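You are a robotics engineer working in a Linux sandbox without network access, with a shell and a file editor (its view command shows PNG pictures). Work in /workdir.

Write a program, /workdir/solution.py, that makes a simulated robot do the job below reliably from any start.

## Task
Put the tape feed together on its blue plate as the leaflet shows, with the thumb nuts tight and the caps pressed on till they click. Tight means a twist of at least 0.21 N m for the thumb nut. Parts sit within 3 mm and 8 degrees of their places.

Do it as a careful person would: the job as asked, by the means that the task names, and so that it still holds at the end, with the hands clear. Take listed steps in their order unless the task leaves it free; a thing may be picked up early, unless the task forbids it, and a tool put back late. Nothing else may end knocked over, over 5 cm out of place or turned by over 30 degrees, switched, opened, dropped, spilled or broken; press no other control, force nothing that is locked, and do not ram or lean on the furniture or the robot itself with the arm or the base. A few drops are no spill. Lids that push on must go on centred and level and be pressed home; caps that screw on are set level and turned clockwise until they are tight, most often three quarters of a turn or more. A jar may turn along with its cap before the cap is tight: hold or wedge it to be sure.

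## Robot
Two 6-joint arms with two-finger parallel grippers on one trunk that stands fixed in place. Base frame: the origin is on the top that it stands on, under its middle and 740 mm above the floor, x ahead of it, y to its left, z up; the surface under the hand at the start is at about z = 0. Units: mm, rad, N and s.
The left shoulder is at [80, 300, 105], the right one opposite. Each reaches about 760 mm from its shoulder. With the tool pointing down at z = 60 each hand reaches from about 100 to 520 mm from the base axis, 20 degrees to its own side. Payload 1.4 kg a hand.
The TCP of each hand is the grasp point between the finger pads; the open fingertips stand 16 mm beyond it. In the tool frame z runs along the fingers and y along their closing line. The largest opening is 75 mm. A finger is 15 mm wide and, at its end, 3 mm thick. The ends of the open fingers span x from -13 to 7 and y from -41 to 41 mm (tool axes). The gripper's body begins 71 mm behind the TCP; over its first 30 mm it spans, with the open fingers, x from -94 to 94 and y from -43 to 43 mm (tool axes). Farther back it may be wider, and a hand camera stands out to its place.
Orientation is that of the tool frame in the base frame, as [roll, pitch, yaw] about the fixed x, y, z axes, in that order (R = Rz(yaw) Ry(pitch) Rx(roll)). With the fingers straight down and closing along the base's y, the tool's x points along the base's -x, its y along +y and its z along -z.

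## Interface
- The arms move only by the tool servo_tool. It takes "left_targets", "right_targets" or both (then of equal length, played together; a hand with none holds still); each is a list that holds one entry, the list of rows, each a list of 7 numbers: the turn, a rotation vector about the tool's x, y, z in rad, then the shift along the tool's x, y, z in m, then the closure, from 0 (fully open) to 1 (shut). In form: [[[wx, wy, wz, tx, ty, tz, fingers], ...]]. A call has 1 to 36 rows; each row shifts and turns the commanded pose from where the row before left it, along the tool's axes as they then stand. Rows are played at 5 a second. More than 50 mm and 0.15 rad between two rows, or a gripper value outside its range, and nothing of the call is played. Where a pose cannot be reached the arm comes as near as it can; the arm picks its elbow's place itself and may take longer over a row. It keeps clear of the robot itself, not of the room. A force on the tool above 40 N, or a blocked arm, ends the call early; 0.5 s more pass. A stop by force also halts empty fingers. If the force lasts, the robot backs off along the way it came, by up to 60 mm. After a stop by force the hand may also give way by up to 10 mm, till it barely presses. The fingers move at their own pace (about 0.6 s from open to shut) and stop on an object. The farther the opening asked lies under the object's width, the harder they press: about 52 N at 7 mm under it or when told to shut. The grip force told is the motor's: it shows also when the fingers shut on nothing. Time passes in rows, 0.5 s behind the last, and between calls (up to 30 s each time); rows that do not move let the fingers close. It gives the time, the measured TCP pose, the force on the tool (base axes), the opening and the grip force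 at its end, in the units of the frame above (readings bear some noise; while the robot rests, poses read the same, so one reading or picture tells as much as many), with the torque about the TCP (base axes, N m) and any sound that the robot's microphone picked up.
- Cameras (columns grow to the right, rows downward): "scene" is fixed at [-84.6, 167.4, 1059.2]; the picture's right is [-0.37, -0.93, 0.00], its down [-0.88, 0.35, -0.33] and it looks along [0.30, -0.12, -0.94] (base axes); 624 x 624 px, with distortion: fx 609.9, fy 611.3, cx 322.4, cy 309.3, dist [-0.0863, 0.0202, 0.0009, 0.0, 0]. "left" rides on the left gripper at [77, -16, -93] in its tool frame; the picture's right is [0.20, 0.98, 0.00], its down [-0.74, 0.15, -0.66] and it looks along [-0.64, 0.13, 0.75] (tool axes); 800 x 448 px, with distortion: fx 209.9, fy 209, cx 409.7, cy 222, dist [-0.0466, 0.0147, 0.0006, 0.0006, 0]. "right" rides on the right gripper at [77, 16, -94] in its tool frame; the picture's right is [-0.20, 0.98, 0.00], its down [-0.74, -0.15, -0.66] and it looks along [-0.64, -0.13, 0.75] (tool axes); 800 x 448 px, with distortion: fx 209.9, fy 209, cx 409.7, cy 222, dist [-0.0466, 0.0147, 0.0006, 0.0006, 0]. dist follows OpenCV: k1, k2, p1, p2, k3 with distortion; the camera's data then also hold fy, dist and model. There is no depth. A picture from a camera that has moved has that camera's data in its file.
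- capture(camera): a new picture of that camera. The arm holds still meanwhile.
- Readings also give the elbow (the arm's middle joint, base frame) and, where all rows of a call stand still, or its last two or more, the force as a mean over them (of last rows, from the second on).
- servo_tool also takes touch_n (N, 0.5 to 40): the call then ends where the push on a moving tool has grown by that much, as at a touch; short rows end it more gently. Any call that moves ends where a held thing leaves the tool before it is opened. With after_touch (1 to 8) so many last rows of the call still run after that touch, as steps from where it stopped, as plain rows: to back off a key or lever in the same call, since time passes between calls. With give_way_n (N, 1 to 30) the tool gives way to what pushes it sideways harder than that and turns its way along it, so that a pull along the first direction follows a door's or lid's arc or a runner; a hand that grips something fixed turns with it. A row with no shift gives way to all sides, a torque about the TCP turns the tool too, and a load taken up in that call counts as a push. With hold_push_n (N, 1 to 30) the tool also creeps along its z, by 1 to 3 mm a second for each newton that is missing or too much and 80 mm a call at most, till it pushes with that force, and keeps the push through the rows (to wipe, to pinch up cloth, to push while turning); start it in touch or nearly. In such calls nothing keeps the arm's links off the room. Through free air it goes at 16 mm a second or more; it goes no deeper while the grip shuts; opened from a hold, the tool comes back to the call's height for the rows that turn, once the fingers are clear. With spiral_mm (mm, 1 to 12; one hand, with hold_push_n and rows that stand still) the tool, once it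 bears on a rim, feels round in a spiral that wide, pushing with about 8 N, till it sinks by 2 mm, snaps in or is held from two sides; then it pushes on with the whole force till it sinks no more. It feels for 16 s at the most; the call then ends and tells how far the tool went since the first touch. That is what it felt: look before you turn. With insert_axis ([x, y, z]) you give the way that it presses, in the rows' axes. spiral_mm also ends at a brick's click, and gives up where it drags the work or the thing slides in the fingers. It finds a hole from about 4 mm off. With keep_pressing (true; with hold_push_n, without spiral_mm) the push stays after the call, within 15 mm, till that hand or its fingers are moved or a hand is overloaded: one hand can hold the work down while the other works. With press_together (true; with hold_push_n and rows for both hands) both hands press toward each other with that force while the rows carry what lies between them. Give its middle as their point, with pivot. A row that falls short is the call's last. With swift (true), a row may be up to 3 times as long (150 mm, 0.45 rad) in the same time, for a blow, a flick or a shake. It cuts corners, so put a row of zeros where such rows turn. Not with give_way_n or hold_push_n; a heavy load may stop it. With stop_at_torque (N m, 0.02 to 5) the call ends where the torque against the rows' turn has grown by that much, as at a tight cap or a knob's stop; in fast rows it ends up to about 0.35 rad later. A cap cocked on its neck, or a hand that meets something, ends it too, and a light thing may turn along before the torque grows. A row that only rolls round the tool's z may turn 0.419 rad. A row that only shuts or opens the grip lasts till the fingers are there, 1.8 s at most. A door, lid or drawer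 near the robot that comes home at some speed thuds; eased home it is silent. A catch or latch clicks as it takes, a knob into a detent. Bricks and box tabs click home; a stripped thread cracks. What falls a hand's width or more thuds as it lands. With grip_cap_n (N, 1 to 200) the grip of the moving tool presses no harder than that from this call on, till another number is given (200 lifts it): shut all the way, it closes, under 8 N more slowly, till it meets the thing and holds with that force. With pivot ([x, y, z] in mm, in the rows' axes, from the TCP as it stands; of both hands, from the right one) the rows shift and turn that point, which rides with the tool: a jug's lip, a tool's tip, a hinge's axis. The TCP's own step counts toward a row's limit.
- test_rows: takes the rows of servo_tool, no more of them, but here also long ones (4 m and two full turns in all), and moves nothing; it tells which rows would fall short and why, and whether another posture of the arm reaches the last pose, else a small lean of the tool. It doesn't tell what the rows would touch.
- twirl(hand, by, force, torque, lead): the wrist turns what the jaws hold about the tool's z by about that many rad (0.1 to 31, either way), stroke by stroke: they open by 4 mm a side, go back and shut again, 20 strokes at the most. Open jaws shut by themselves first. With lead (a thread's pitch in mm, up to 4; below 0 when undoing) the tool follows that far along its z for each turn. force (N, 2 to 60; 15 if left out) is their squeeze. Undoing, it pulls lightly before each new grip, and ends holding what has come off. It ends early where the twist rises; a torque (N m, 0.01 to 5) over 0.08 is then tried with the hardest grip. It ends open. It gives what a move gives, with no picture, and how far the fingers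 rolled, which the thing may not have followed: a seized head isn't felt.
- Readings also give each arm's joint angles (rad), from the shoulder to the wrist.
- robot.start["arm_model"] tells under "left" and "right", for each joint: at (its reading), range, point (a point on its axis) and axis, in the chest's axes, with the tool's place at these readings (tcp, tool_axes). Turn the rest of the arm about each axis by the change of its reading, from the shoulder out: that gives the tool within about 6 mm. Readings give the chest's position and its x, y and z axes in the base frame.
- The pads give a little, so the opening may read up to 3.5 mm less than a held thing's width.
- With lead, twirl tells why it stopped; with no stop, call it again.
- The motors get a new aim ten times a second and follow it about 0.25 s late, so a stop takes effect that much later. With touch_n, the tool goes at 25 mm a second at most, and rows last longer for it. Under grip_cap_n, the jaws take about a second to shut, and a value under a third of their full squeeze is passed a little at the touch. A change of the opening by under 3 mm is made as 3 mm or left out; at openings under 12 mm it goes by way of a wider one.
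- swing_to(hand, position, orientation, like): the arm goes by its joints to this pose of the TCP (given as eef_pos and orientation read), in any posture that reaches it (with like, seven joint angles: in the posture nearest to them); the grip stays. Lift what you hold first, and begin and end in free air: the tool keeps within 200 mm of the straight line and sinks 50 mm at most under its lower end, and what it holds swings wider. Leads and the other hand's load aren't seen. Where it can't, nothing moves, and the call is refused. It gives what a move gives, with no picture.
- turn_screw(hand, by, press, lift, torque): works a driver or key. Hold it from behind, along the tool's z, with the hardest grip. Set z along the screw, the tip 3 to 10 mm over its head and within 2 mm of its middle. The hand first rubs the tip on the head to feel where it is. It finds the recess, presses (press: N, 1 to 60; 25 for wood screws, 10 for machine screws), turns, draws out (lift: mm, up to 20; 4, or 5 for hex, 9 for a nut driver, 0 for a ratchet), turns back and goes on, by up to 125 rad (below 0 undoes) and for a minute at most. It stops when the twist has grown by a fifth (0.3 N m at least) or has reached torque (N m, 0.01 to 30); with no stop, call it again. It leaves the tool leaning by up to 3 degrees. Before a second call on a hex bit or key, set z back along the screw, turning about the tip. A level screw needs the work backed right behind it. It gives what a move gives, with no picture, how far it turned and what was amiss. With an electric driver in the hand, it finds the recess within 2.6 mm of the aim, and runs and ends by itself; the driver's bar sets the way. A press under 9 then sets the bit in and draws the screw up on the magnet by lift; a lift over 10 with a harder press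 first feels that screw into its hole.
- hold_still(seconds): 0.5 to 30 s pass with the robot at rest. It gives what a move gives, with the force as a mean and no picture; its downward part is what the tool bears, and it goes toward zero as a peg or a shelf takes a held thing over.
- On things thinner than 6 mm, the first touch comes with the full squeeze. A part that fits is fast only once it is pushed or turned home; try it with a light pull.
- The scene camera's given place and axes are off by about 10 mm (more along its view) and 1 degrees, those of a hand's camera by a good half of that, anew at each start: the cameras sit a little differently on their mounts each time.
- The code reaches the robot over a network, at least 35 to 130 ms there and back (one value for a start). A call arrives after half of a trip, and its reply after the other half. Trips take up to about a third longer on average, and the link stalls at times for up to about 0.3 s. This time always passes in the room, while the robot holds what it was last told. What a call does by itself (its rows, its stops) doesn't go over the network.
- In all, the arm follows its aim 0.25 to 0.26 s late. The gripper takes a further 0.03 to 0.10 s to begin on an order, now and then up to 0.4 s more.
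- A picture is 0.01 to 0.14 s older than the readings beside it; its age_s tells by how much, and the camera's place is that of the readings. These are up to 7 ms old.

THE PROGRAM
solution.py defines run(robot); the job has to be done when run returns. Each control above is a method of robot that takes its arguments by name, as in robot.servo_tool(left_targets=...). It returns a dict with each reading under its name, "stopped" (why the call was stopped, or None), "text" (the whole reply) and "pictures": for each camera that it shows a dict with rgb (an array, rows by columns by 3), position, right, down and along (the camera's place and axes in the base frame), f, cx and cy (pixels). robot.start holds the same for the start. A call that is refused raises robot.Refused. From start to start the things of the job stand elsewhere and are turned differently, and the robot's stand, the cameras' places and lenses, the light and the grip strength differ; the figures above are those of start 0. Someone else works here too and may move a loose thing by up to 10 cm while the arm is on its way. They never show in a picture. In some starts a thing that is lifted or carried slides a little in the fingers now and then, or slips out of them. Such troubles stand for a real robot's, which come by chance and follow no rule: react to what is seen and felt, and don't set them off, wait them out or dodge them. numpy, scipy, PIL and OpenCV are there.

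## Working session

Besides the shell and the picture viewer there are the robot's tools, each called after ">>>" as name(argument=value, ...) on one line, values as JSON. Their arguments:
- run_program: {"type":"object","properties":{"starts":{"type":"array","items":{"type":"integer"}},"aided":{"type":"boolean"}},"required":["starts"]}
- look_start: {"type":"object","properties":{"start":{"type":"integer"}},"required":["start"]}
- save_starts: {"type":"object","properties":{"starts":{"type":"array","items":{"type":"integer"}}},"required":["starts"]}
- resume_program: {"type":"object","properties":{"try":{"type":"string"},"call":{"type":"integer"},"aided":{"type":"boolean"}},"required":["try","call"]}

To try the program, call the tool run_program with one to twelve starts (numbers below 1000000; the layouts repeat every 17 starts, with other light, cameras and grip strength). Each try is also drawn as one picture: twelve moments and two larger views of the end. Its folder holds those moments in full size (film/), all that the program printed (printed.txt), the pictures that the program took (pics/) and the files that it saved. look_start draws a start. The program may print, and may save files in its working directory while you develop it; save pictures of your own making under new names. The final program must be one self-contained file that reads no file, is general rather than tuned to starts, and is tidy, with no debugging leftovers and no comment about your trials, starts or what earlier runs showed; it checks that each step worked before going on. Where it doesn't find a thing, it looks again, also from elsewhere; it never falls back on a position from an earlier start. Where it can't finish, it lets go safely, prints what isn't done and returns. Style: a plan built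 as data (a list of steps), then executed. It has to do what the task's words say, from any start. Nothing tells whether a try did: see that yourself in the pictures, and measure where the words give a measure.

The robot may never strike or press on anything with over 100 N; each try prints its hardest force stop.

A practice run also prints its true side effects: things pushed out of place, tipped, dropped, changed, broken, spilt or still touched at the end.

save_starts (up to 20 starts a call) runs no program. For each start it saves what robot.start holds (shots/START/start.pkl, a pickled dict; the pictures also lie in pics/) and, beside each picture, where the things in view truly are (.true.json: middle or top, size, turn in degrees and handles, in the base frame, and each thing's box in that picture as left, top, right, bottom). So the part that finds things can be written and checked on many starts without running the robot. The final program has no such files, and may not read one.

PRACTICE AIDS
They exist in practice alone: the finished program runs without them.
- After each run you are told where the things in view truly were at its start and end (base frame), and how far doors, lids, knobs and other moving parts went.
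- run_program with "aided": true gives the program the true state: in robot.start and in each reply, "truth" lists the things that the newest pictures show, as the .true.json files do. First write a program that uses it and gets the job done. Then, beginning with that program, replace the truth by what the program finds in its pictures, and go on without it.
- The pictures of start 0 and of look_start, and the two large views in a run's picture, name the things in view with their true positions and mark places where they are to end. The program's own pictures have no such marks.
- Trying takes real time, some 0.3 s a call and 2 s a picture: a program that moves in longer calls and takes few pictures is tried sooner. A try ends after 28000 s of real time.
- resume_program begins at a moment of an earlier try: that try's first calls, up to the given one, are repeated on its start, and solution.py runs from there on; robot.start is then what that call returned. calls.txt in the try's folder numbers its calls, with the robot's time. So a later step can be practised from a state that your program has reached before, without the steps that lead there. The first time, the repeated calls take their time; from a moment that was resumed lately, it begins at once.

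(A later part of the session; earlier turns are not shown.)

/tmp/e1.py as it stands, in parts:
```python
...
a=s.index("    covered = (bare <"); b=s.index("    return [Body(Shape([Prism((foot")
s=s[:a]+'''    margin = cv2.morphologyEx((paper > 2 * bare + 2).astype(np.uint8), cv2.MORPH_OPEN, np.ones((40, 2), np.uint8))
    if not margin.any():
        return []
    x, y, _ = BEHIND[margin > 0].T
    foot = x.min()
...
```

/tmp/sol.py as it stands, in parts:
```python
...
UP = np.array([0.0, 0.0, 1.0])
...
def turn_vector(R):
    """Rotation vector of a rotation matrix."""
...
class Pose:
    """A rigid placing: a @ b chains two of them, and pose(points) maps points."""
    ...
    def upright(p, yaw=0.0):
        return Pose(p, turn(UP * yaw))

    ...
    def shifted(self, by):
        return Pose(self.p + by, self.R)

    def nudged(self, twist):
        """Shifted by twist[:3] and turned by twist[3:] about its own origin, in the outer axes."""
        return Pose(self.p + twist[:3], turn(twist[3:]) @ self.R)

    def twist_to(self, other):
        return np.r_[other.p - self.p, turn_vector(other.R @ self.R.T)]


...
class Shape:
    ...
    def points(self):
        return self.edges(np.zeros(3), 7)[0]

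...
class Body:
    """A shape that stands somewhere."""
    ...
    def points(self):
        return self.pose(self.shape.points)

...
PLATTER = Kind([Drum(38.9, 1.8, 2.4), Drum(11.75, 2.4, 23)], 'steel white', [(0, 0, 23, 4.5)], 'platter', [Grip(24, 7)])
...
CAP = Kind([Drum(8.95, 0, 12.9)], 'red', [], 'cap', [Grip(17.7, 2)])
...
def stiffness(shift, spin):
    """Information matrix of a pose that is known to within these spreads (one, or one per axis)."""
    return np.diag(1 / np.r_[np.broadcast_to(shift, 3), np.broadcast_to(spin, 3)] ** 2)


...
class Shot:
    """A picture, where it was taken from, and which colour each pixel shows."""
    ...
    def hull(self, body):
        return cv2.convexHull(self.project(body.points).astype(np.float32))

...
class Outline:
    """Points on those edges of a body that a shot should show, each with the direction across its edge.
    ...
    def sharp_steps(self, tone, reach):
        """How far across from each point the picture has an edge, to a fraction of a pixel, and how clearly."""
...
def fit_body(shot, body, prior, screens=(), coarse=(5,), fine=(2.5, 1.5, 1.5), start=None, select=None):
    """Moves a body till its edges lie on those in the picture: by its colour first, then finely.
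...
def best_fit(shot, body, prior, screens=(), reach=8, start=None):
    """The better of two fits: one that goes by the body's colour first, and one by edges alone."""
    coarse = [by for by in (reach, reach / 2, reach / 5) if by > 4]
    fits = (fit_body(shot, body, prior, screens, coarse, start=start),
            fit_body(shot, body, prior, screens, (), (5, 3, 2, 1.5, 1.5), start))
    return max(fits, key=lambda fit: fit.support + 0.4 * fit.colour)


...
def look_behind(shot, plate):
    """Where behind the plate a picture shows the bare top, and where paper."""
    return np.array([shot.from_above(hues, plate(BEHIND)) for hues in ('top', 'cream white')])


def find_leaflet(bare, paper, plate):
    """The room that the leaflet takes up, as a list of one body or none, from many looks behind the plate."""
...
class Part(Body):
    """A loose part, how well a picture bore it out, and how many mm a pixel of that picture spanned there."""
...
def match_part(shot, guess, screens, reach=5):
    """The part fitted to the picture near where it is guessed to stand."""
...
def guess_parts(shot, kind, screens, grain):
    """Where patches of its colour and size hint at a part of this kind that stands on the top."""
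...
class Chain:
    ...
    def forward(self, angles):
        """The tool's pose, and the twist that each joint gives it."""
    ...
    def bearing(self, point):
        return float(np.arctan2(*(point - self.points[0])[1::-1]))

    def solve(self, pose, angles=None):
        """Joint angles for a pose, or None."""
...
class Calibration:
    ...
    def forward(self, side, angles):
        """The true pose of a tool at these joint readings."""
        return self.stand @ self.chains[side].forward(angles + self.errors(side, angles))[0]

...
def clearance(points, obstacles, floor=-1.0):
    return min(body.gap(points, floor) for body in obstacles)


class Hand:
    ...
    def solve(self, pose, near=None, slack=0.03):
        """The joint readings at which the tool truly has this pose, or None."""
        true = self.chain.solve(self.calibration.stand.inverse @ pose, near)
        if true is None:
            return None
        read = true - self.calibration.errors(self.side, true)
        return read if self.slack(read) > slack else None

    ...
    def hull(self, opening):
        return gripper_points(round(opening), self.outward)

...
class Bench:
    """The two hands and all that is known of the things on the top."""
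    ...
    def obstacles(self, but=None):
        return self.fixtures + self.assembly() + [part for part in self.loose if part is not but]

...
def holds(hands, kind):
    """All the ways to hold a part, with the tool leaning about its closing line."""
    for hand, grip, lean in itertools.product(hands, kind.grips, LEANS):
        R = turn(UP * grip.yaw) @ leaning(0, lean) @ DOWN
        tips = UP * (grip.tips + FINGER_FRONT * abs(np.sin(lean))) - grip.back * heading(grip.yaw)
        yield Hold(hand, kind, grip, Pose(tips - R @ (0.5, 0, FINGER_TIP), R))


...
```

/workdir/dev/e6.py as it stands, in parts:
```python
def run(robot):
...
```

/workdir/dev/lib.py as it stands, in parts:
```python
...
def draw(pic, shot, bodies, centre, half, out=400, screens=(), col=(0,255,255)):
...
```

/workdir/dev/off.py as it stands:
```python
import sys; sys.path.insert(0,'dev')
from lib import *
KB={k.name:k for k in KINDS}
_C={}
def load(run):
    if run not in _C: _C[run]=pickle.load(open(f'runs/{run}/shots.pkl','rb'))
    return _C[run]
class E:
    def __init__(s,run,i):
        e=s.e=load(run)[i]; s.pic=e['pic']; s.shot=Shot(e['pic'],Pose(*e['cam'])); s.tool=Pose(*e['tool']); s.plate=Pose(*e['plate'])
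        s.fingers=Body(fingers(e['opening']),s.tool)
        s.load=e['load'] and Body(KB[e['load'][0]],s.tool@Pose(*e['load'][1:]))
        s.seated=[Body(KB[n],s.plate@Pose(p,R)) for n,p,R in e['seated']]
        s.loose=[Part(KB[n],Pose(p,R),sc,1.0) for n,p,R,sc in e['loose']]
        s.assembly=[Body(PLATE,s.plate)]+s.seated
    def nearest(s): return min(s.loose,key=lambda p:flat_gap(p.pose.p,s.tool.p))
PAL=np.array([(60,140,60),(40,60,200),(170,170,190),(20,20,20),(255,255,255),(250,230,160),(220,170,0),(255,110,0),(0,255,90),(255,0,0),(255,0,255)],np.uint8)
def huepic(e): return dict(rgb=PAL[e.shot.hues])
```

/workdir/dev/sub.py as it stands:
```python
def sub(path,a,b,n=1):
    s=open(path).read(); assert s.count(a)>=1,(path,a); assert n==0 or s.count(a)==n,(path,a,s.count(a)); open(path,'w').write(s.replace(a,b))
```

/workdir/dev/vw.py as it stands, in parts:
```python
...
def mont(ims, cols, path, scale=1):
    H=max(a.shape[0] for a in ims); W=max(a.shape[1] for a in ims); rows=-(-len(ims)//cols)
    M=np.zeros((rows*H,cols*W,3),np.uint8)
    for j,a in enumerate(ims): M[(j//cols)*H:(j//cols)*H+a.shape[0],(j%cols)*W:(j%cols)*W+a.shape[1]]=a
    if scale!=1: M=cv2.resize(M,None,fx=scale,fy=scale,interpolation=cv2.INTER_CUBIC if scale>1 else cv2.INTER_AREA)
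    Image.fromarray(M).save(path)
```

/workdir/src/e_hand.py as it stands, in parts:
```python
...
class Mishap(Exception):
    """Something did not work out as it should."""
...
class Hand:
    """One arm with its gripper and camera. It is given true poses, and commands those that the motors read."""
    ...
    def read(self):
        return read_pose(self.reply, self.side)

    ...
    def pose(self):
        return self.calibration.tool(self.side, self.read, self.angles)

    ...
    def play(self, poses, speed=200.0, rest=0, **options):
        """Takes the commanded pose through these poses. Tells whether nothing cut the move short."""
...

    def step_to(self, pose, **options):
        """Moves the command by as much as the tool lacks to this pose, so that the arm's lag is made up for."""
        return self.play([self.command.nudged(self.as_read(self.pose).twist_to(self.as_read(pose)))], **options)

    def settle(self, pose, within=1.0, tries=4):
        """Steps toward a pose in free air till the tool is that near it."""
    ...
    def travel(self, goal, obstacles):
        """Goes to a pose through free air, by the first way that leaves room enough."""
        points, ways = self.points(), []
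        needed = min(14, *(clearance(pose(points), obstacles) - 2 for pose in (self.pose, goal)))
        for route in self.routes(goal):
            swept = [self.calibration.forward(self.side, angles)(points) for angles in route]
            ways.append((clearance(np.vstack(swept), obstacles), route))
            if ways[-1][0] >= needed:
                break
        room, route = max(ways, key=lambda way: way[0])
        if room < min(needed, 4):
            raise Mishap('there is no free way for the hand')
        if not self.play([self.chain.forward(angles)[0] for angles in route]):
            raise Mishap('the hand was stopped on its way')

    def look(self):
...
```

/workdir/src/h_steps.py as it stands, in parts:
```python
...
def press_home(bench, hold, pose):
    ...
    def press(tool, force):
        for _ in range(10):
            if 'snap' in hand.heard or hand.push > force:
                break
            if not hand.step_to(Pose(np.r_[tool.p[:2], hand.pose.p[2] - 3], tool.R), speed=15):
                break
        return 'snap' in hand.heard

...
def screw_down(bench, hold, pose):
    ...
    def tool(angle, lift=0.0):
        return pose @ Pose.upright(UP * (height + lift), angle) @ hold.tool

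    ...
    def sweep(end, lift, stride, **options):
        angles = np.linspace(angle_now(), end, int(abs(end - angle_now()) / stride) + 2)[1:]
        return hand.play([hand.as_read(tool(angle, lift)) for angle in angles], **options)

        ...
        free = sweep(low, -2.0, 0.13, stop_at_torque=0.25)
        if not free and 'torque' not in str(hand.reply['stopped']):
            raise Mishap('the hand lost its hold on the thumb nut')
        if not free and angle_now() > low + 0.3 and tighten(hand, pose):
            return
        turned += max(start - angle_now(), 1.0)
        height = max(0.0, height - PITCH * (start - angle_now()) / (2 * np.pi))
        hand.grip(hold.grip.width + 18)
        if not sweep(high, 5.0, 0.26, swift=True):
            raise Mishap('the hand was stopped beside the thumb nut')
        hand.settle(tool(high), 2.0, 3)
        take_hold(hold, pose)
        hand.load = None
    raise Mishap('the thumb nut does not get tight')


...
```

```bash
cd /workdir
python - <<'E'
import sys; sys.path.insert(0,'dev')
from sub import sub
sub('src/e_hand.py','''    def step_to(self, pose, **options):''','''    def trim(self):
        """In free air: the command is known only by adding up rows, so it is drawn toward the pose that is read."""
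        self.command = self.command.nudged(self.command.twist_to(self.read) / 2)

    def step_to(self, pose, **options):''')
sub('src/e_hand.py','''        if not self.play([self.chain.forward(angles)[0] for angles in route]):
            raise Mishap('the hand was stopped on its way')
''','''        self.trim()
        if not self.play([self.chain.forward(angles)[0] for angles in route], rest=1):
            raise Mishap('the hand was stopped on its way')
        self.trim()
''')
sub('src/h_steps.py','''        if not sweep(high, 5.0, 0.26, swift=True):
            raise Mishap('the hand was stopped beside the thumb nut')
        hand.settle(tool(high), 2.0, 3)
''','''        hand.trim()
        if not sweep(high, 5.0, 0.26, swift=True, rest=2):
            raise Mishap('the hand was stopped beside the thumb nut')
        hand.settle(tool(high), 2.0, 3)
        hand.trim()
''')
sub('src/h_steps.py','''    for _ in range(10):
        if not hand.play([pose @ Pose.upright((0, 0, 0), -0.03) @ pose.inverse @ hand.command], rest=2):''','''    for _ in range(10):
        if not hand.step_to(pose @ Pose.upright((0, 0, 0), -0.03) @ pose.inverse @ hand.pose, rest=2):''')
E
cat dev/t14.py; python dev/dg.py 023_start14 023_start16; grep -n "STEP 13" -A40 runs/023_start14/log.txt | cut -c1-220
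```

```text
import sys,json,glob; sys.path.insert(0,'dev')
from lib import *
KN={'brake washer':WASHER,'reel platter':PLATTER,'small tape reel':REEL,'keeper disc':KEEPER,'roller bush':BUSH,'roller bridge':BRIDGE,'thumb nut':NUT,'post cap':CAP,'drive roller':DRIVE_ROLLER,'pinch roller':PINCH_ROLLER,'guide roller':GUIDE_ROLLER,'tape guide':TAPE_GUIDE}
def setup(k):
    class R: start=pickle.load(open(f'shots/{k}/start.pkl','rb'))
    b=Bench(R); p=R.start['pictures']['scene']; sc=Shot(p,camera_pose(p))
    T={}
    for f in glob.glob(f'shots/{k}/pics/*.true.json'):
        for t in json.load(open(f))['things']:
            if t['name'] in KN: T[(t['name'],tuple(t['centre']))]=t
    F=find_parts(sc,b.assembly()); pr=[]
    for t in T.values():
        m=[f for f in F if flat_gap(f.pose.p,t['centre'])<80 and f.shape is KN[t['name']]]
        if len(m)==1: pr.append((sc.project(m[0].middle),np.array(t['centre'])))
    from scipy.optimize import least_squares
    c0=sc.pose
    def res(x):
        sc.pose=c0.nudged(x); return np.r_[np.concatenate([sc.project(b)-a for a,b in pr]),x[:3]/30,x[3:]/0.05]
    r=least_squares(res,np.zeros(6),loss='soft_l1',x_scale=[10,10,10,.01,.01,.01]); res(r.x)
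    yaw=b.calibration.plate.yaw
    b.calibration.first_plate=find_plate(sc); b.scene=sc; b.scene_pose=sc.pose
    L=find_leaflet(sc,b.calibration.plate); b.fixtures+=L
    b.loose=[Part(KN[t['name']],Pose.upright([*t['centre'][:2],0],np.radians(t['yaw']+90)),1,1) for t in T.values()]
    b.loose+=[f for f in find_parts(sc,b.assembly()+L) if f.shape is CAP and all(flat_gap(f.pose.p,o.pose.p)>20 for o in b.loose)]
    print(k,'yaw %.2f'%yaw,b.calibration.plate.p,'leaflet',L and L[0].shape.solids[0].corners[0,[0,2],:2].ravel(),len(b.loose),end=' ')
    return b
if __name__=='__main__':
  for k in map(int,sys.argv[1:]) if sys.argv[1:] else range(17):
    b=setup(k); t0=time.time(); out=[]
    for step in PLAN:
        for n in range(3):
            parts=b.sightings(step.kind); m=plan_move(b,step,parts) if parts else None
            if m is None: out.append('%s %s'%('NOPLAN' if parts else 'unseen',step.kind.name)+str([p.pose.p[:2].round().tolist() for p in parts])); break
            b.loose.remove(m.part); b.out=[m.hold.hand]
            if m.cost>2.5 or not m.final: out.append('%s%s%s %s c%.1f l%.2f g%d'%('' if m.final else 'RELAY ',step.kind.name,m.part.pose.p[:2].round().astype(int).tolist(),m.hold.hand.side[0],m.cost,m.hold.lean,m.hold.grip.width))
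            if m.final: break
            b.loose.append(Part(step.kind,m.target,1,1))
        b.seated.append(Body(step.kind,step.place))
    print('%.0fs'%(time.time()-t0),'; '.join(out),flush=True)
== 023_start14
   cal plate [ 365.8 -186.6    0. ] yaw -0.01; leaflet[191.,-221.,0.],[391.,218.,270.]
   8 reel low 19.64
   13 cap NOMOVE; SEARCH; NOMOVE; SEARCH; NOMOVE
== 023_start16
   cal plate [361.8 -88.3   0. ] yaw -0.03; leaflet[188.,-227.,0.],[388.,221.,270.]
   3 platter pick_up !! the platter is not where it was seen before') @40; SEARCH
   8 reel sup reel 0.39 @72; low 18.57; low 17.08
   9 bridge low 27.47
   11 tape [492] None ["right hand out of reach, approached as far as the arm can: row 3 (r; pick_up !! the fingers met something on their way down to the t @92; cost 2.9 right lean 0.40 grip(56.4,0); [498] None ["right hand out of reach, approached as far as the arm can: row 1 (r; pick_up !! the hand met something') @93; RELAY cost 6.5 right lean 0.40 grip(18,0)
   14 thumb strokes 12 0.03 0.24 0.37 0.38 0.33 0.33 0.29 0.3 0.22 0.21|0.05 0.18 0.22 0.26 0.25 0.36 0.41 0.45; height 3.79 @120
   16 thumb low 7.42; low 6.18; low 7.17; low 5.37
349:   531 STEP 13 cap on the near guide post
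350-   531    allowed_move -> None
351-   537    take_in thumb nut 126,-163 1.00 | thumb nut 501,-28 0.95 | thumb nut 229,-26 0.91 | cap 603,-435 0.67
352-   537    search -> None
353-   537    allowed_move -> None
354-   537    take_in thumb nut 126,-163 1.00 | thumb nut 501,-28 0.95 | thumb nut 229,-26 0.88 | cap 603,-435 0.67 | keeper -5,-5 0.40
355-   537    search -> None
356-   537    allowed_move -> None
357-   537 END
```

View /workdir/runs/023_start14/film.png

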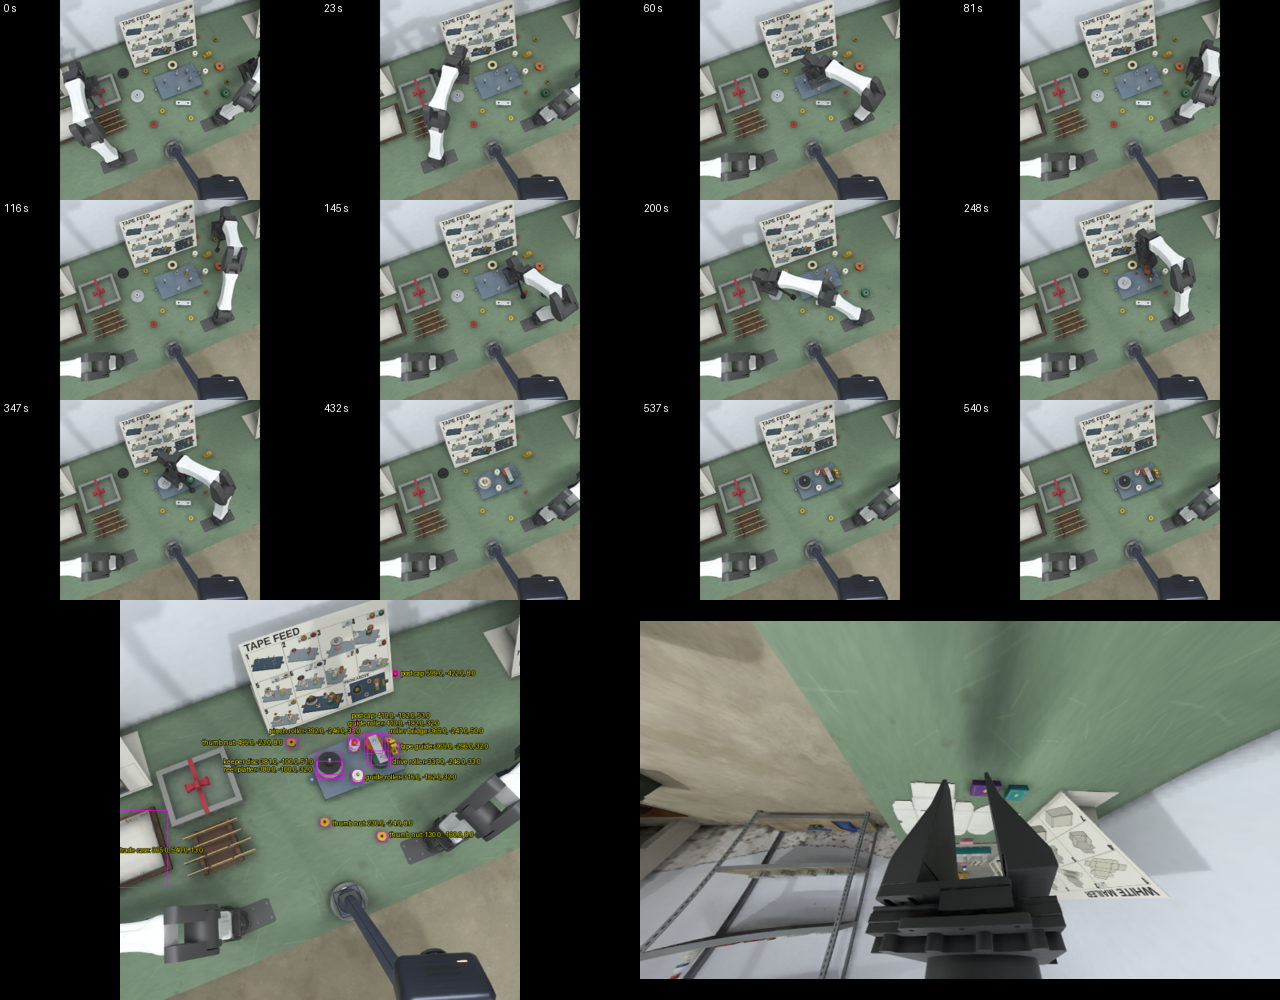

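```bash
cd /workdir; cat dev/lib.py; ls shots; cat >> dev/off.py <<'E'
def bench_of(run,i=None,leaf=True):
    k=run.split('start')[1]
    class R: start=pickle.load(open(f'shots/{k}/start.pkl','rb'))
    b=Bench(R); c=pickle.load(open(f'runs/{run}/cal.pkl','rb'))
    b.calibration.values=c['values']; b.calibration.first_plate=Pose(*c['first']); b.scene_pose=Pose(*c['scene_pose'])
    b.scene=Shot(R.start['pictures']['scene'],b.scene_pose)
    L=load(run); cal=[E(run,j) for j,e in enumerate(L) if e['tag']=='cal']
    if leaf: b.fixtures+=find_leaflet(*sum(look_behind(e.shot,b.calibration.plate) for e in cal),b.calibration.plate)
    if i is not None:
        e=E(run,i); b.loose=e.loose; b.seated=[Body(KB[n],Pose(p,R)) for n,p,R in e.e['seated']]
    return b
E
cat > dev/t26.py <<'E'
from off import *
b=bench_of('023_start14',-1); print(b.fixtures[3].shape.bounds)
part=Part(CAP,Pose((599,-422,0)),1,1); b.loose.append(part); hand=b.hands[1]
for hold in holds([hand],CAP):
    row=[]
    for roll in np.arange(-7,8)*0.27:
        pose=Pose.upright(part.pose.p,hand.chain.bearing(part.pose.p)-hold.tool.yaw+roll); tool=pose@hold.tool
        top=hand.solve(tool.shifted(UP*hold.hover)); bot=hand.solve(tool)
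        sw=np.vstack([tool(hand.hull(hold.wide))+UP*u for u in np.linspace(0,hold.hover,4)])
        row.append('%s%s%4.0f'%('.T'[top is not None],'.B'[bot is not None],clearance(sw,b.obstacles(part),floor=2)))
    print('%5.2f'%hold.lean,' '.join(row))
E
python dev/t26.py; python - <<'E'
from PIL import Image
im=Image.open('/workdir/shots/14/pics/000_scene.png') if __import__('os').path.exists('/workdir/shots/14/pics/000_scene.png') else None
import glob; print(glob.glob('/workdir/shots/14/pics/*'))
E
```

```text
import glob, os
_src=''.join(open(f).read() for f in sorted(glob.glob('/workdir/src/*.py')))
open('/tmp/sol.py','w').write(_src)
exec(compile(_src,'/tmp/sol.py','exec'))
import pickle, sys, time
from vw import mont
np.set_printoptions(linewidth=220, suppress=True, precision=2)
def draw(pic, shot, bodies, centre, half, out=400, screens=(), col=(0,255,255)):
    u=shot.project(np.array(centre,float)); k=out/2/half
    M=np.array([[-k,0,out/2+u[0]*k],[0,-k,out/2+u[1]*k]])
    im=cv2.warpAffine(pic['rgb'],M,(out,out),flags=cv2.INTER_CUBIC)
    for b in bodies:
        o=Outline(shot,b,screens)
        for q in o.pixels@M[:,:2].T+M[:,2]: cv2.circle(im,(int(round(q[0])),int(round(q[1]))),1 if k>3 else 0,col,-1)
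    return im
0
1
10
11
12
13
14
15
16
2
3
4
5
6
7
8
9
(array([ 194., -218.,    0.]), array([394., 227., 270.]))
 0.00 .. -52 .. -39 .. -17 .. -13 .. -23 .. -24 .. -24 .. -26 .. -38 .. -61 .. -54 .. -52 .. -59 .. -53 .. -40
 0.12 .. -61 .. -46 .. -22 .. -23 .. -23 .. -24 .. -23 .. -26 .. -38 .. -48 .. -44 .. -43 .. -49 .. -47 .. -37
 0.24 .. -70 .. -55 .. -28 .. -29 .. -27 .. -24 .. -23 .. -25 .. -37 .. -36 .. -32 .. -34 .. -37 .. -37 .. -33
 0.36 .. -70 .. -63 .. -35 .. -29 .. -28 .. -24 .B -22 .B -24 .B -31 .. -24 .. -19 .. -23 .. -25 .. -30 .. -30
 0.48 .. -72 .. -64 .. -41 .. -34 .B -29 TB -25 TB -21 TB -23 TB -21 TB -18 .B -15 .. -11 .. -13 .. -23 .. -23
 0.60 .. -73 .. -65 .. -46 .B -38 TB -31 TB -24 TB -20 TB -19 TB -17 TB -14 TB -11 .B  -7 ..  -4 .. -10 .. -15
 0.70 .. -73 .. -65 .. -48 .B -38 TB -31 TB -25 TB -20 TB -17 TB -15 TB -13 TB -10 .B  -6 ..  -0 ..   2 ..  -9
 0.20 .. -33 .. -25 .. -12 ..  -0 ..  -9 .. -19 .. -23 .. -26 .. -39 .. -66 .. -68 .. -68 .. -69 .. -61 .. -44
 0.40 .. -12 .. -13 ..  -8 ..  -2 ..  -3 ..  -7 .. -18 .. -26 .. -39 .. -65 .. -70 .. -73 .. -72 .. -64 .. -47
 0.55 ..  -2 ..  -5 ..  -3 ..   1 ..  -3 ..  -7 .. -13 .. -25 .. -39 .. -64 .. -73 .. -71 .. -73 .. -63 .. -48
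['/workdir/shots/14/pics/000_scene.png', '/workdir/shots/14/pics/000_left.json', '/workdir/shots/14/pics/000_left.png', '/workdir/shots/14/pics/000_scene.json', '/workdir/shots/14/pics/000_scene.true.json', '/workdir/shots/14/pics/000_right.true.json', '/workdir/shots/14/pics/000_right.png', '/workdir/shots/14/pics/000_left.true.json', '/workdir/shots/14/pics/000_right.json']
```

```bash
cd /workdir; python - <<'E'
import json,glob,numpy as np
for k in range(17):
    T={}
    for f in glob.glob(f'shots/{k}/pics/*.true.json'):
        for t in json.load(open(f))['things']: T[(t['name'],tuple(t['centre']))]=t
    P=[t for t in T.values() if t['name'] in ('brake washer','reel platter','small tape reel','keeper disc','roller bush','roller bridge','thumb nut','post cap','drive roller','pinch roller','guide roller','tape guide')]
    far=[(t['name'],t['centre'][:2]) for t in P if t['centre'][0]>520 or t['centre'][0]<130]
    print(k,len(P),far,[ (t['name'],t['centre']) for t in T.values() if t not in P])
E
cat > dev/t27.py <<'E'
from off import *
b=bench_of('023_start14',-1); ims=[]
L=load('023_start14')
p=pickle.load(open('shots/14/start.pkl','rb'))['pictures']['scene']
ims.append(cv2.flip(draw(p,b.scene,[b.fixtures[3]],(600,-330,60),90,600),-1))
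for i in [j for j,e in enumerate(L) if e['tag']=='cal' and e['side']=='right'][:5]:
    e=E('023_start14',i); ims.append(draw(e.pic,e.shot,[b.fixtures[3]],(590,-380,40),110,600))
mont(ims,3,'v/a.png')
E
python dev/t27.py
```

```text
0 16 [('brake washer', [114.0, 108.0]), ('roller bush', [111.0, 37.0])] []
1 16 [('roller bridge', [540.0, -316.0]), ('guide roller', [118.0, 36.0]), ('post cap', [113.0, -38.0])] []
2 16 [('roller bridge', [109.0, -130.0]), ('thumb nut', [123.0, 145.0])] []
3 16 [] []
4 16 [('guide roller', [91.0, -56.0]), ('thumb nut', [116.0, 221.0]), ('thumb nut', [49.0, 74.0])] []
5 16 [('roller bridge', [533.0, -270.0]), ('tape guide', [102.0, -4.0]), ('post cap', [82.0, -149.0])] []
6 16 [('pinch roller', [639.0, -310.0]), ('guide roller', [557.0, 260.0]), ('guide roller', [122.0, 22.0])] []
7 16 [] []
8 16 [('reel platter', [102.0, 126.0])] []
9 16 [('roller bush', [558.0, -252.0])] []
10 16 [('tape guide', [637.0, -195.0])] []
11 16 [('drive roller', [570.0, -485.0]), ('tape guide', [602.0, -351.0])] []
12 16 [('reel platter', [106.0, 107.0]), ('roller bush', [600.0, -269.0])] []
13 16 [('reel platter', [113.0, 96.0]), ('pinch roller', [545.0, -328.0]), ('roller bridge', [102.0, -157.0])] []
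14 16 [('keeper disc', [540.0, 109.0]), ('roller bush', [538.0, -523.0])] []
15 16 [('brake washer', [117.0, 187.0]), ('tape guide', [116.0, -46.0])] []
16 16 [('thumb nut', [126.0, 49.0])] []
```

View /workdir/v/a.png

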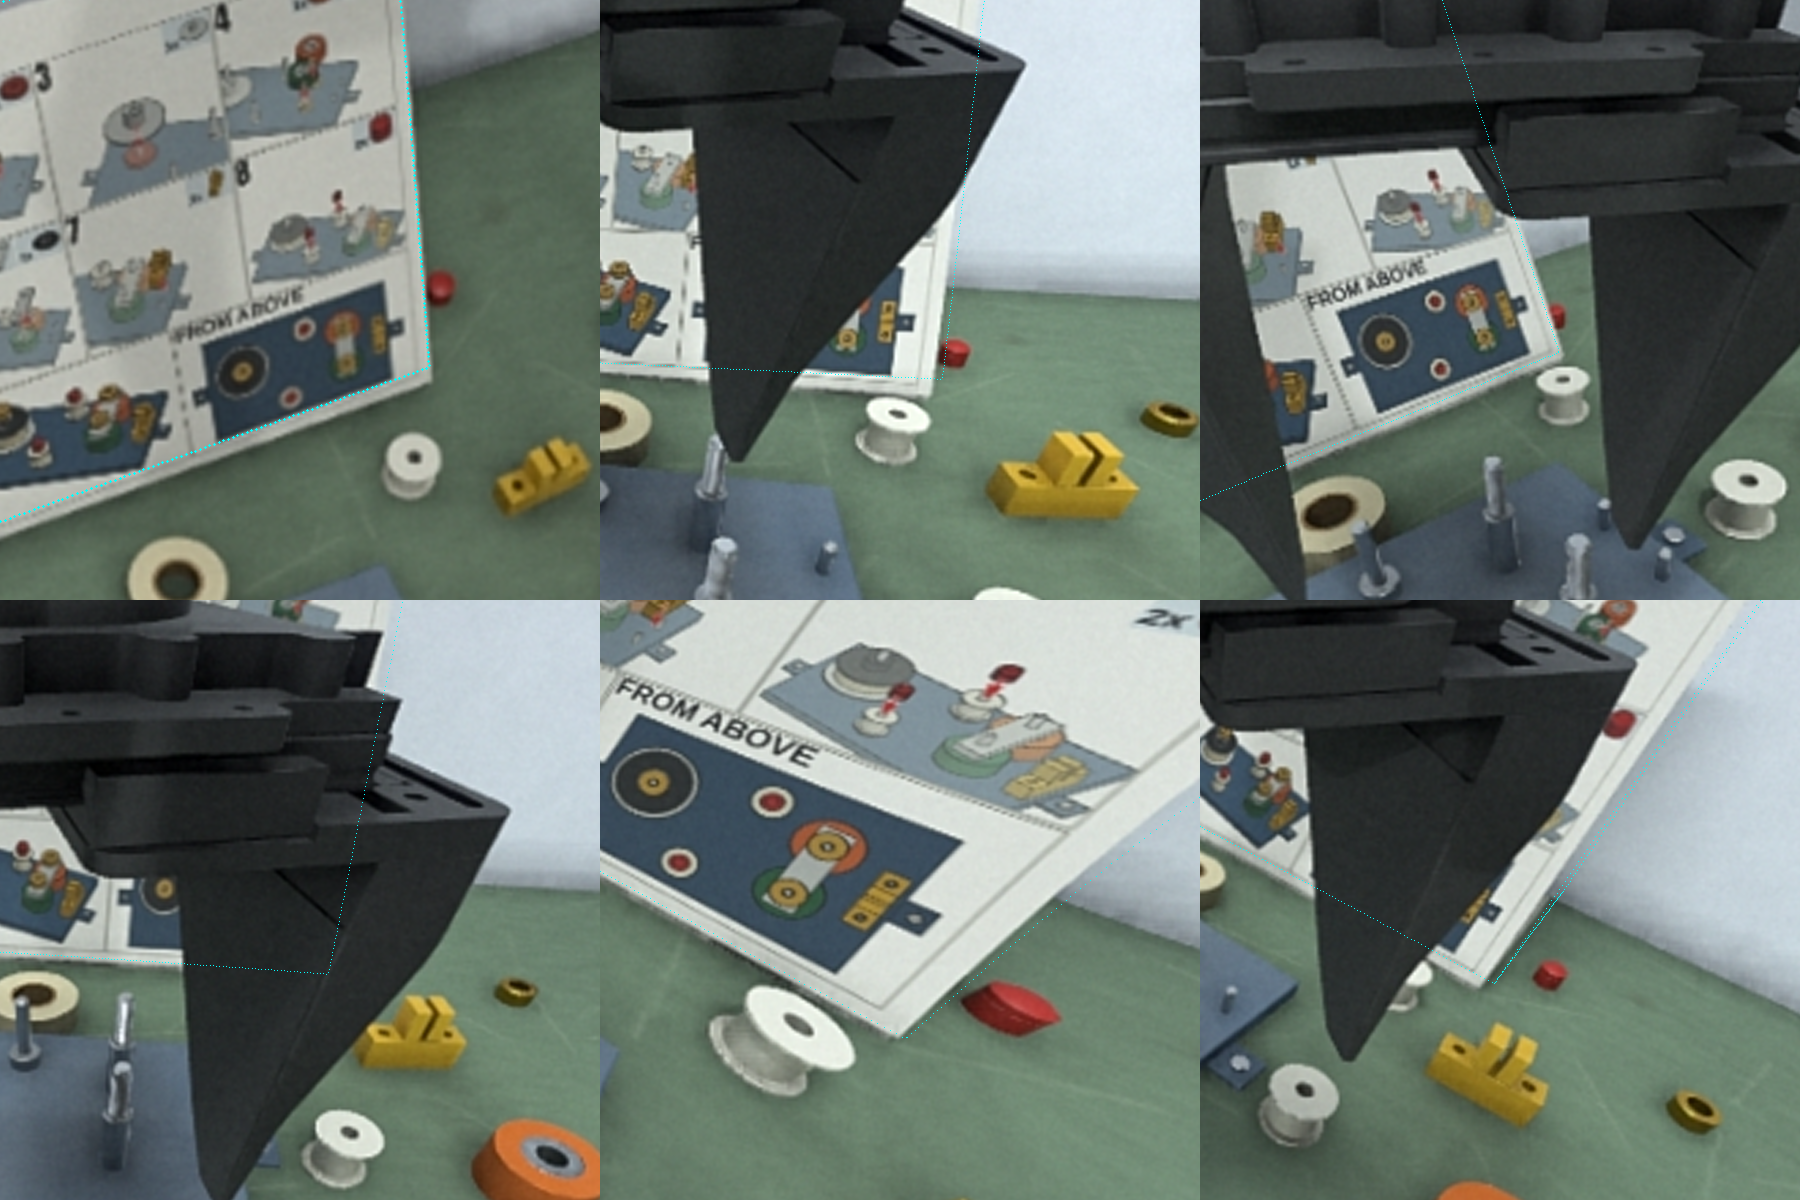

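```bash
cd /workdir; grep "STEP 11" -A45 runs/023_start16/log.txt | grep -v "fit \|shot" | cut -c1-330 | head -28; grep "cal \[" -A1 runs/023_start16/log.txt;  grep "STEP 3" -A14 runs/023_start16/log.txt | grep -v "fit \|shot" | cut -c1-250; echo; grep "STEP 3" -A50 runs/023_start8/log.txt | grep -v "fit " | cut -c1-250 | head -32
```

```text
   481 STEP 11 tape guide on the pins
   488    allowed_move -> cost 2.1 right lean 0.00 grip(56.4,0) from [ 136.4 -386.1   -0. ] yaw -3.10 score 0.79 to [ 358.1 -204.8   12. ] yaw 3.11 final True
   490    take_in tape guide 138,-380 0.86
   492     >> None ["right hand out of reach, approached as far as the arm can: row 3 (row 3: the arm would meet the robot's body; short by 9.0 mm and 0.0 rad)"]
   492    pick_up !! Mishap('the fingers met something on their way down to the tape guide')
   493       . 1 p [-213.7 -300.2   45.9] yaw -1.51 lag [ 0.4 -0.1 -0.3] F [-0.5, -1.1, 1.3] T [-0.01, 0.03, 0.06] op 75.1 0.1
   494       . 2 p [-212.4 -302.4   66.6] yaw -1.51 lag [ 1.7 -2.4 -3.7] F [0.4, -0.6, -2.0] T [-0.07, 0.02, 0.04] op 75.1 0.0
   494    recover -> None
   494    allowed_move -> cost 2.9 right lean 0.40 grip(56.4,0) from [ 137.8 -379.9   -1.4] yaw -3.10 score 0.86 to [ 358.1 -204.8   12. ] yaw 3.11 final True
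   497    take_in tape guide 137,-379 0.84
   498     >> None ["right hand out of reach, approached as far as the arm can: row 1 (row 1: the arm would meet the robot's body; short by 6.0 mm and 0.017 rad)"]
   498    pick_up !! Mishap('the hand met something')
   499       . 1 p [-211.9 -307.5   66.7] yaw -1.51 lag [0.1 0.2 0. ] F [0.4, -0.8, -0.3] T [0.0, 0.02, -0.02] op 75.1 0.0
   500       . 1 p [-211.9 -307.1   69.5] yaw -1.51 lag [ 0.1  0.6 -0.8] F [-0.5, 0.4, -1.0] T [-0.07, 0.01, 0.0] op 75.1 0.0
   500    recover -> None
   500    allowed_move -> cost 6.5 right lean 0.40 grip(18,0) from [ 136.8 -379.1   -1.3] yaw 0.04 score 0.84 to [ 215. -100.    0.] yaw 1.57 final False
   512    take_in tape guide 136,-381 0.83
   520    take_hold off [-0.3  0.2  0.4] op 17.3 54.0
   521    pick_up -> None
   532    lower -> 0.57
   534    set_down -> None
   534    allowed_move -> cost 1.5 right lean 0.00 grip(56.4,0) from [215.2 -99.9   0.6] yaw -1.57 score 1.00 to [ 358.1 -204.8   12. ] yaw 3.11 final True
   538    take_in thumb nut 285,77 0.96 | thumb nut 206,51 0.97 | tape guide 216,-99 0.92
   546    take_hold off [0.7 0.  0.7] op 55.4 57.4
   547    pick_up -> None
   561    lower -> -0.47
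   561    thread_on -> [ 358.3 -204.5   11.7] yaw 3.10
    77 plate [361.8 -88.3   0. ] yaw -0.03 cal [ 1.5 -0.5  0.  -1.6  0.1 -0.1  0.4 -0.2  0.8  0.3  0.7  4.4 -6.6  0.1  0.1 -0.1 -3.1 -0.5  0.6  2.5 -2.4  1.7  0.6 -0.5  0.9  0.4  0.3  3.8  4.9 -0.5 -0.2 -0.2 -1.7  0.2 -0.8 11.8  0.7 -1.6]
    77 leaflet (array([ 188., -227.,    0.]), array([388., 221., 270.]))
   180 STEP 3 platter on the spindle
   187    allowed_move -> cost 1.0 left lean 0.24 grip(24,0) from [257.7 198.7   0.4] yaw -0.47 score 0.99 to [379.3  -8.5  20. ] yaw -0.77 final True
   191    take_in drive roller 221,-30 0.98 | thumb nut 202,42 0.98 | thumb nut 282,67 0.92 | bush 127,38 0.45
   191    pick_up !! Mishap('the platter is not where it was seen before')
   192       . 1 p [-116.8  287.    71.6] yaw -0.45 lag [-1.1  1.4 -0.1] F [1.7, 0.4, 0.5] T [0.01, 0.04, 0.0] op 47.9 0.1
   192    recover -> None
   197    take_in thumb nut 200,48 1.00 | bridge 182,-265 1.00 | guide roller 366,-297 1.00 | thumb nut 122,49 1.00 | guide roller 463,-205 1.00 | keeper 520,184 0.98 | platter 258,199 0.98 | drive roller 219,-25 0.97 | pinch roller 335,-395 0.97 | c
   197    search -> None
   197    allowed_move -> cost 1.2 left lean 0.24 grip(24,0) from [257.7 198.8   0.2] yaw -0.74 score 0.98 to [379.3  -8.5  20. ] yaw -0.77 final True
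   204    take_in thumb nut 202,42 0.94 | platter 261,194 0.94 | thumb nut 124,44 0.82 | thumb nut 281,67 0.76
   209    take_hold off [-2.7  0.4  0.8] op 22.8 57.5

   179 STEP 3 platter on the spindle
   179    allowed_move -> cost 0.0 left lean 0.00 grip(24,0) from [ 87.4 132.    0. ] yaw -1.41 score 0.99 to [369.4 120.1  20. ] yaw -0.53 final True
   184     shot 40 3:pick_up
   184    take_in platter 63,133 0.91 | guide roller 237,150 0.83
   184    pick_up !! Mishap('the platter is not where it was seen before')
   185       . 1 p [-265.4  108.2   71.2] yaw -1.45 lag [0.3 1.  1.1] F [0.7, 0.2, 1.0] T [0.05, 0.02, 0.06] op 48.0 0.1
   185    recover -> None
   185    allowed_move -> cost 0.5 left lean 0.00 grip(24,0) from [ 62.7 132.9   0.8] yaw -1.01 score 0.91 to [369.4 120.1  20. ] yaw -0.53 final True
   187     shot 41 3:pick_up
   187    take_in platter 21,134 0.94 | guide roller 237,149 0.78
   187    pick_up !! Mishap('the platter is not where it was seen before')
   189       . 1 p [-289.2  108.2   70.5] yaw -1.07 lag [ 0.9 -1.2 -0.4] F [1.3, -2.0, 0.7] T [-0.01, -0.02, -0.02] op 48.0 0.1
   189    recover -> None
   189    allowed_move -> cost 0.7 left lean 0.00 grip(24,0) from [ 20.9 133.6  -0.7] yaw -2.88 score 0.94 to [369.4 120.1  20. ] yaw -0.53 final True
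   194     shot 42 3:pick_up
   194    take_in platter 21,133 0.94
   197     shot 43 3:pick_up
   200    take_hold off [-1.7  1.  -0.3] op 23.4 48.2
   201     shot 44 3:pick_up
   201    pick_up -> None
   201    thread_on !! Mishap('there is no free way for the hand')
   202       . 1 p [-334.3  107.5   77.1] yaw -2.93 lag [-0.5 -2.7 -1.3] F [-1.1, -0.4, -1.8] T [-0.01, 0.0, -0.01] op 23.4 47.7
   209       . 31 p [ 17.2 261.7  71.6] yaw -0.05 lag [-4.9  1.2  1.5] F [0.0, -0.8, -0.2] T [0.01, 0.04, -0.01] op 23.4 47.9
   210       . 4 p [ 24.9 259.7  35.5] yaw -0.06 lag [-2.1  0.4  2.1] F [0.2, 0.8, 0.1] T [0.0, 0.02, -0.03] op 23.4 48.4
   211       . 1 p [ 22.1 259.2  31.7] yaw -0.05 lag [-2.  -0.9 -1. ] F [3.0, 1.0, -1.3] T [-0.02, 0.02, 0.01] op 23.4 48.5
   212       . 1 p [ 22.9 260.3  33.1] yaw -0.05 lag [-1.2 -1.1 -2.7] F [1.2, -0.5, -2.1] T [-0.03, -0.01, -0.03] op 23.4 47.8
   213       . 1 p [ 24.6 260.7  33.9] yaw -0.05 lag [ 1.3 -0.7  0.5] F [-2.6, -0.3, -0.9] T [-0.01, 0.0, 0.05] op 23.4 48.3
   214       . 1 p [ 23.2 260.5  32.1] yaw -0.05 lag [ 2.4 -0.7  0.7] F [-0.6, -1.1, 0.5] T [-0.03, 0.01, 0.02] op 23.4 48.2
   214       . 1 p [ 19.9 260.7  30.1] yaw -0.05 lag [ 0.2 -0.5  0.5] F [0.5, 0.4, -0.5] T [0.0, 0.01, 0.0] op 23.4 47.3
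   215       . 1 p [ 20.4 260.7  28.8] yaw -0.05 lag [-1.6 -0.3  0.9] F [-3.1, -0.5, -0.2] T [0.02, 0.04, -0.02] op 23.4 48.1
   216       . 1 p [ 21.8 260.5  26.6] yaw -0.05 lag [-1.8 -0.3  0.7] F [2.9, -0.1, 0.5] T [0.0, 0.04, 0.02] op 23.4 47.6
   217       . 1 p [ 22.1 260.   24.9] yaw -0.05 lag [-1.8 -0.7  1. ] F [1.7, 0.9, 1.5] T [0.01, -0.01, 0.01] op 23.4 48.4
```

```bash
cd /workdir; cat > dev/t27.py <<'E'
from off import *
run='023_start16'; e=E(run,40); part=[p for p in e.loose if p.shape is PLATTER][0]
ims=[draw(e.pic,e.shot,[part],part.middle,110,500),draw(huepic(e),e.shot,[],part.middle,110,500)]
scr=[e.fingers]+e.assembly
for reach in (5,20):
    f=best_fit(e.shot,part,stiffness([15,15,1.5],[.004,.004,.2]),scr,reach); print(f.pose.p,f.support,f.colour,f.share, match_part(e.shot,part,scr,reach).score)
ims.append(draw(e.pic,e.shot,[Body(PLATTER,f.pose)],part.middle,110,500))
print([g.pose.p for g in guess_parts(e.shot,PLATTER,scr,1.5)])
mont(ims,3,'v/a.png')
E
python dev/t27.py
```

```text
[262.17 193.31   0.13] 0.8169176980510742 1.0 1.0 0.8169176980510742
[262.08 193.35   0.09] 0.16441625262892948 1.0 1.0 0.16441625262892948
[array([250.21, 198.46,   0.  ])]
```

View /workdir/v/a.png

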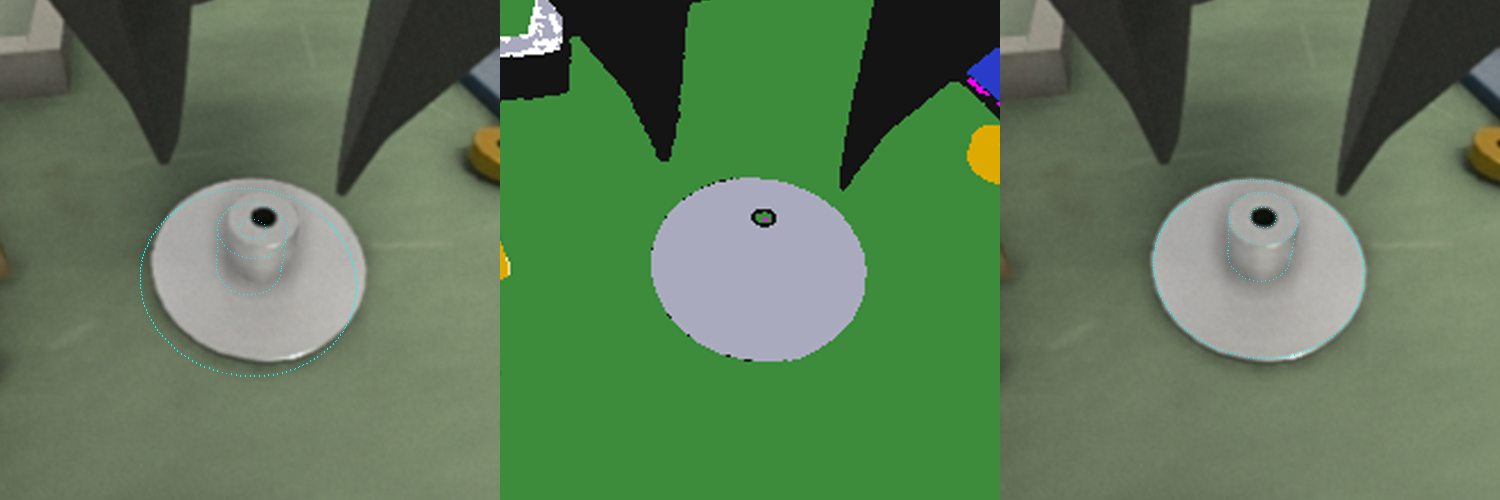

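```bash
cd /workdir; cat > dev/t27.py <<'E'
from off import *
run='023_start16'; e=E(run,40); part=[p for p in e.loose if p.shape is PLATTER][0]
scr=[e.fingers]+e.assembly; prior=stiffness([15,15,1.5],[.004,.004,.2])
for coarse,fine in (((5,),(2.5,1.5,1.5)),((20,10),(2.5,1.5,1.5)),((),(5,3,2,1.5,1.5))):
    f=fit_body(e.shot,part,prior,scr,coarse,fine); print(coarse,f.pose.p,turn_vector(f.pose.R),f.support,f.colour)
    o=Outline(e.shot,Body(PLATTER,f.pose),scr); off,tr=o.sharp_steps(e.shot.tone,1.5)
    r=np.hypot(*o.points[:,:2].T).round(1); 
    for key in sorted(set(zip(r,o.points[:,2].round(1)))):
        m=(r==key[0])&(o.points[:,2].round(1)==key[1])
        if m.sum()>5: print('   ',key,m.sum(),'w %.2f rim %.2f off %.2f %.2f trust %.2f'%(o.weights[m].mean(),o.rim[m].mean(),off[m].mean(),off[m].std(),tr[m].mean()))
E
python dev/t27.py
```

```text
(5,) [262.17 193.31   0.13] [-0.   -0.   -0.33] 0.8169176980510742 1.0
    (np.float64(4.5), np.float64(23.0)) 19 w 0.96 rim 0.00 off -0.10 0.15 trust 1.00
    (np.float64(11.8), np.float64(2.4)) 25 w 0.95 rim 0.00 off -1.32 1.27 trust 0.10
    (np.float64(11.8), np.float64(23.0)) 47 w 0.96 rim 0.00 off -0.18 0.46 trust 0.49
    (np.float64(38.9), np.float64(1.8)) 121 w 0.71 rim 0.74 off 0.29 0.74 trust 1.00
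    (np.float64(38.9), np.float64(2.4)) 170 w 0.71 rim 0.78 off 0.18 0.71 trust 0.99
(20, 10) [262.22 193.27  -0.04] [ 0.   -0.   -0.17] 0.1585475580895217 1.0
    (np.float64(4.5), np.float64(23.0)) 19 w 0.96 rim 0.00 off -0.11 0.13 trust 1.00
    (np.float64(11.8), np.float64(2.4)) 26 w 0.95 rim 0.00 off -1.23 1.26 trust 0.09
    (np.float64(11.8), np.float64(23.0)) 47 w 0.96 rim 0.00 off -0.19 0.42 trust 0.46
    (np.float64(38.9), np.float64(1.8)) 120 w 0.72 rim 0.74 off 0.30 0.78 trust 1.00
    (np.float64(38.9), np.float64(2.4)) 170 w 0.71 rim 0.78 off 0.22 0.74 trust 0.99
() [262.08 193.35   0.09] [ 0.   -0.   -0.17] 0.16441625262892948 1.0
    (np.float64(4.5), np.float64(23.0)) 19 w 0.96 rim 0.00 off -0.10 0.14 trust 1.00
    (np.float64(11.8), np.float64(2.4)) 25 w 0.96 rim 0.00 off -1.27 1.27 trust 0.09
    (np.float64(11.8), np.float64(23.0)) 47 w 0.96 rim 0.00 off -0.18 0.39 trust 0.46
    (np.float64(38.9), np.float64(1.8)) 120 w 0.72 rim 0.74 off 0.23 0.73 trust 1.00
    (np.float64(38.9), np.float64(2.4)) 170 w 0.71 rim 0.78 off 0.22 0.70 trust 1.00
```

```bash
cd /workdir; cat > dev/t28.py <<'E'
from off import *
import collections
runs=[os.path.basename(d) for d in sorted(glob.glob('runs/02[013]_*'))]
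res=collections.defaultdict(list)
for run in runs:
    L=load(run)
    for i,x in enumerate(L):
        if x['tag'].endswith('pick_up') and not x['load'] and L[i-1]['tag']!=x['tag'] and x['loose']:
            e=E(run,i); part=e.nearest(); scr=[e.fingers]+e.assembly; row=[]
            for tilt in (0.004,0.012,0.025):
                f=best_fit(e.shot,part,stiffness([15,15,1.5],[tilt,tilt,.2]),scr,20); row+= [f.support,f.pose.tilt*57,f.pose.p[2]]
            res[part.shape.name].append(row)
    _C=sys.modules['off']._C; _C.clear()
for k,v in res.items():
    v=np.array(v); print('%-13s'%k,len(v),'sup med',np.median(v[:,::3],0),'p10',np.percentile(v[:,::3],10,axis=0),'min',v[:,::3].min(0),'tilt',v[:,1::3].mean(0),'z',v[:,2::3].mean(0),v[:,2::3].std(0))
E
python dev/t28.py
```

```text
bush          32 sup med [0.97 0.97 0.98] p10 [0.92 0.92 0.94] min [0.9 0.9 0.9] tilt [0.04 0.24 0.67] z [0.09 0.09 0.06] [0.4  0.38 0.38]
brake washer  16 sup med [0.99 0.99 0.99] p10 [0.98 0.98 0.98] min [0.97 0.97 0.98] tilt [0.04 0.27 0.59] z [-0.34 -0.38 -0.4 ] [0.28 0.3  0.32]
platter       18 sup med [0.86 0.73 0.79] p10 [0.38 0.47 0.35] min [0.16 0.2  0.28] tilt [0.17 0.38 0.41] z [0.45 0.54 0.38] [0.69 0.76 0.62]
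pinch roller  16 sup med [0.98 0.98 0.98] p10 [0.96 0.97 0.97] min [0.83 0.94 0.95] tilt [0.2  0.44 0.51] z [-0.38 -0.29 -0.25] [0.6  0.66 0.66]
drive roller  16 sup med [0.99 0.99 0.99] p10 [0.96 0.96 0.96] min [0.95 0.94 0.95] tilt [0.13 0.32 0.41] z [-0.41 -0.35 -0.36] [0.66 0.54 0.57]
guide roller  32 sup med [0.87 0.87 0.87] p10 [0.78 0.75 0.74] min [0. 0. 0.] tilt [0.09 0.38 0.58] z [-1.05 -1.2  -1.25] [0.69 0.67 0.68]
reel          15 sup med [0.82 0.82 0.82] p10 [0.57 0.47 0.62] min [0.38 0.34 0.38] tilt [0.2  0.59 0.8 ] z [-0.23 -0.37 -0.35] [0.42 0.47 0.48]
bridge        15 sup med [1. 1. 1.] p10 [1. 1. 1.] min [0.99 0.99 0.99] tilt [0.21 0.46 0.62] z [0.87 0.67 0.6 ] [0.91 0.88 0.88]
keeper        15 sup med [0.96 0.95 0.95] p10 [0.94 0.94 0.93] min [0.89 0.93 0.73] tilt [0.19 0.35 0.41] z [1.06 1.   0.92] [0.63 0.53 0.48]
tape guide    15 sup med [0.89 0.9  0.9 ] p10 [0.83 0.83 0.83] min [0.8  0.81 0.73] tilt [0.27 0.64 0.84] z [-0.22 -0.15 -0.2 ] [1.22 1.25 1.26]
cap           27 sup med [0.97 0.97 0.97] p10 [0.94 0.94 0.95] min [0.91 0.91 0.91] tilt [0.04 0.15 0.34] z [0.22 0.22 0.23] [0.5  0.49 0.49]
thumb nut     39 sup med [0.89 0.9  0.92] p10 [0.84 0.85 0.87] min [0.8  0.82 0.82] tilt [0.06 0.33 0.91] z [-0.31 -0.3  -0.33] [0.44 0.42 0.45]
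```

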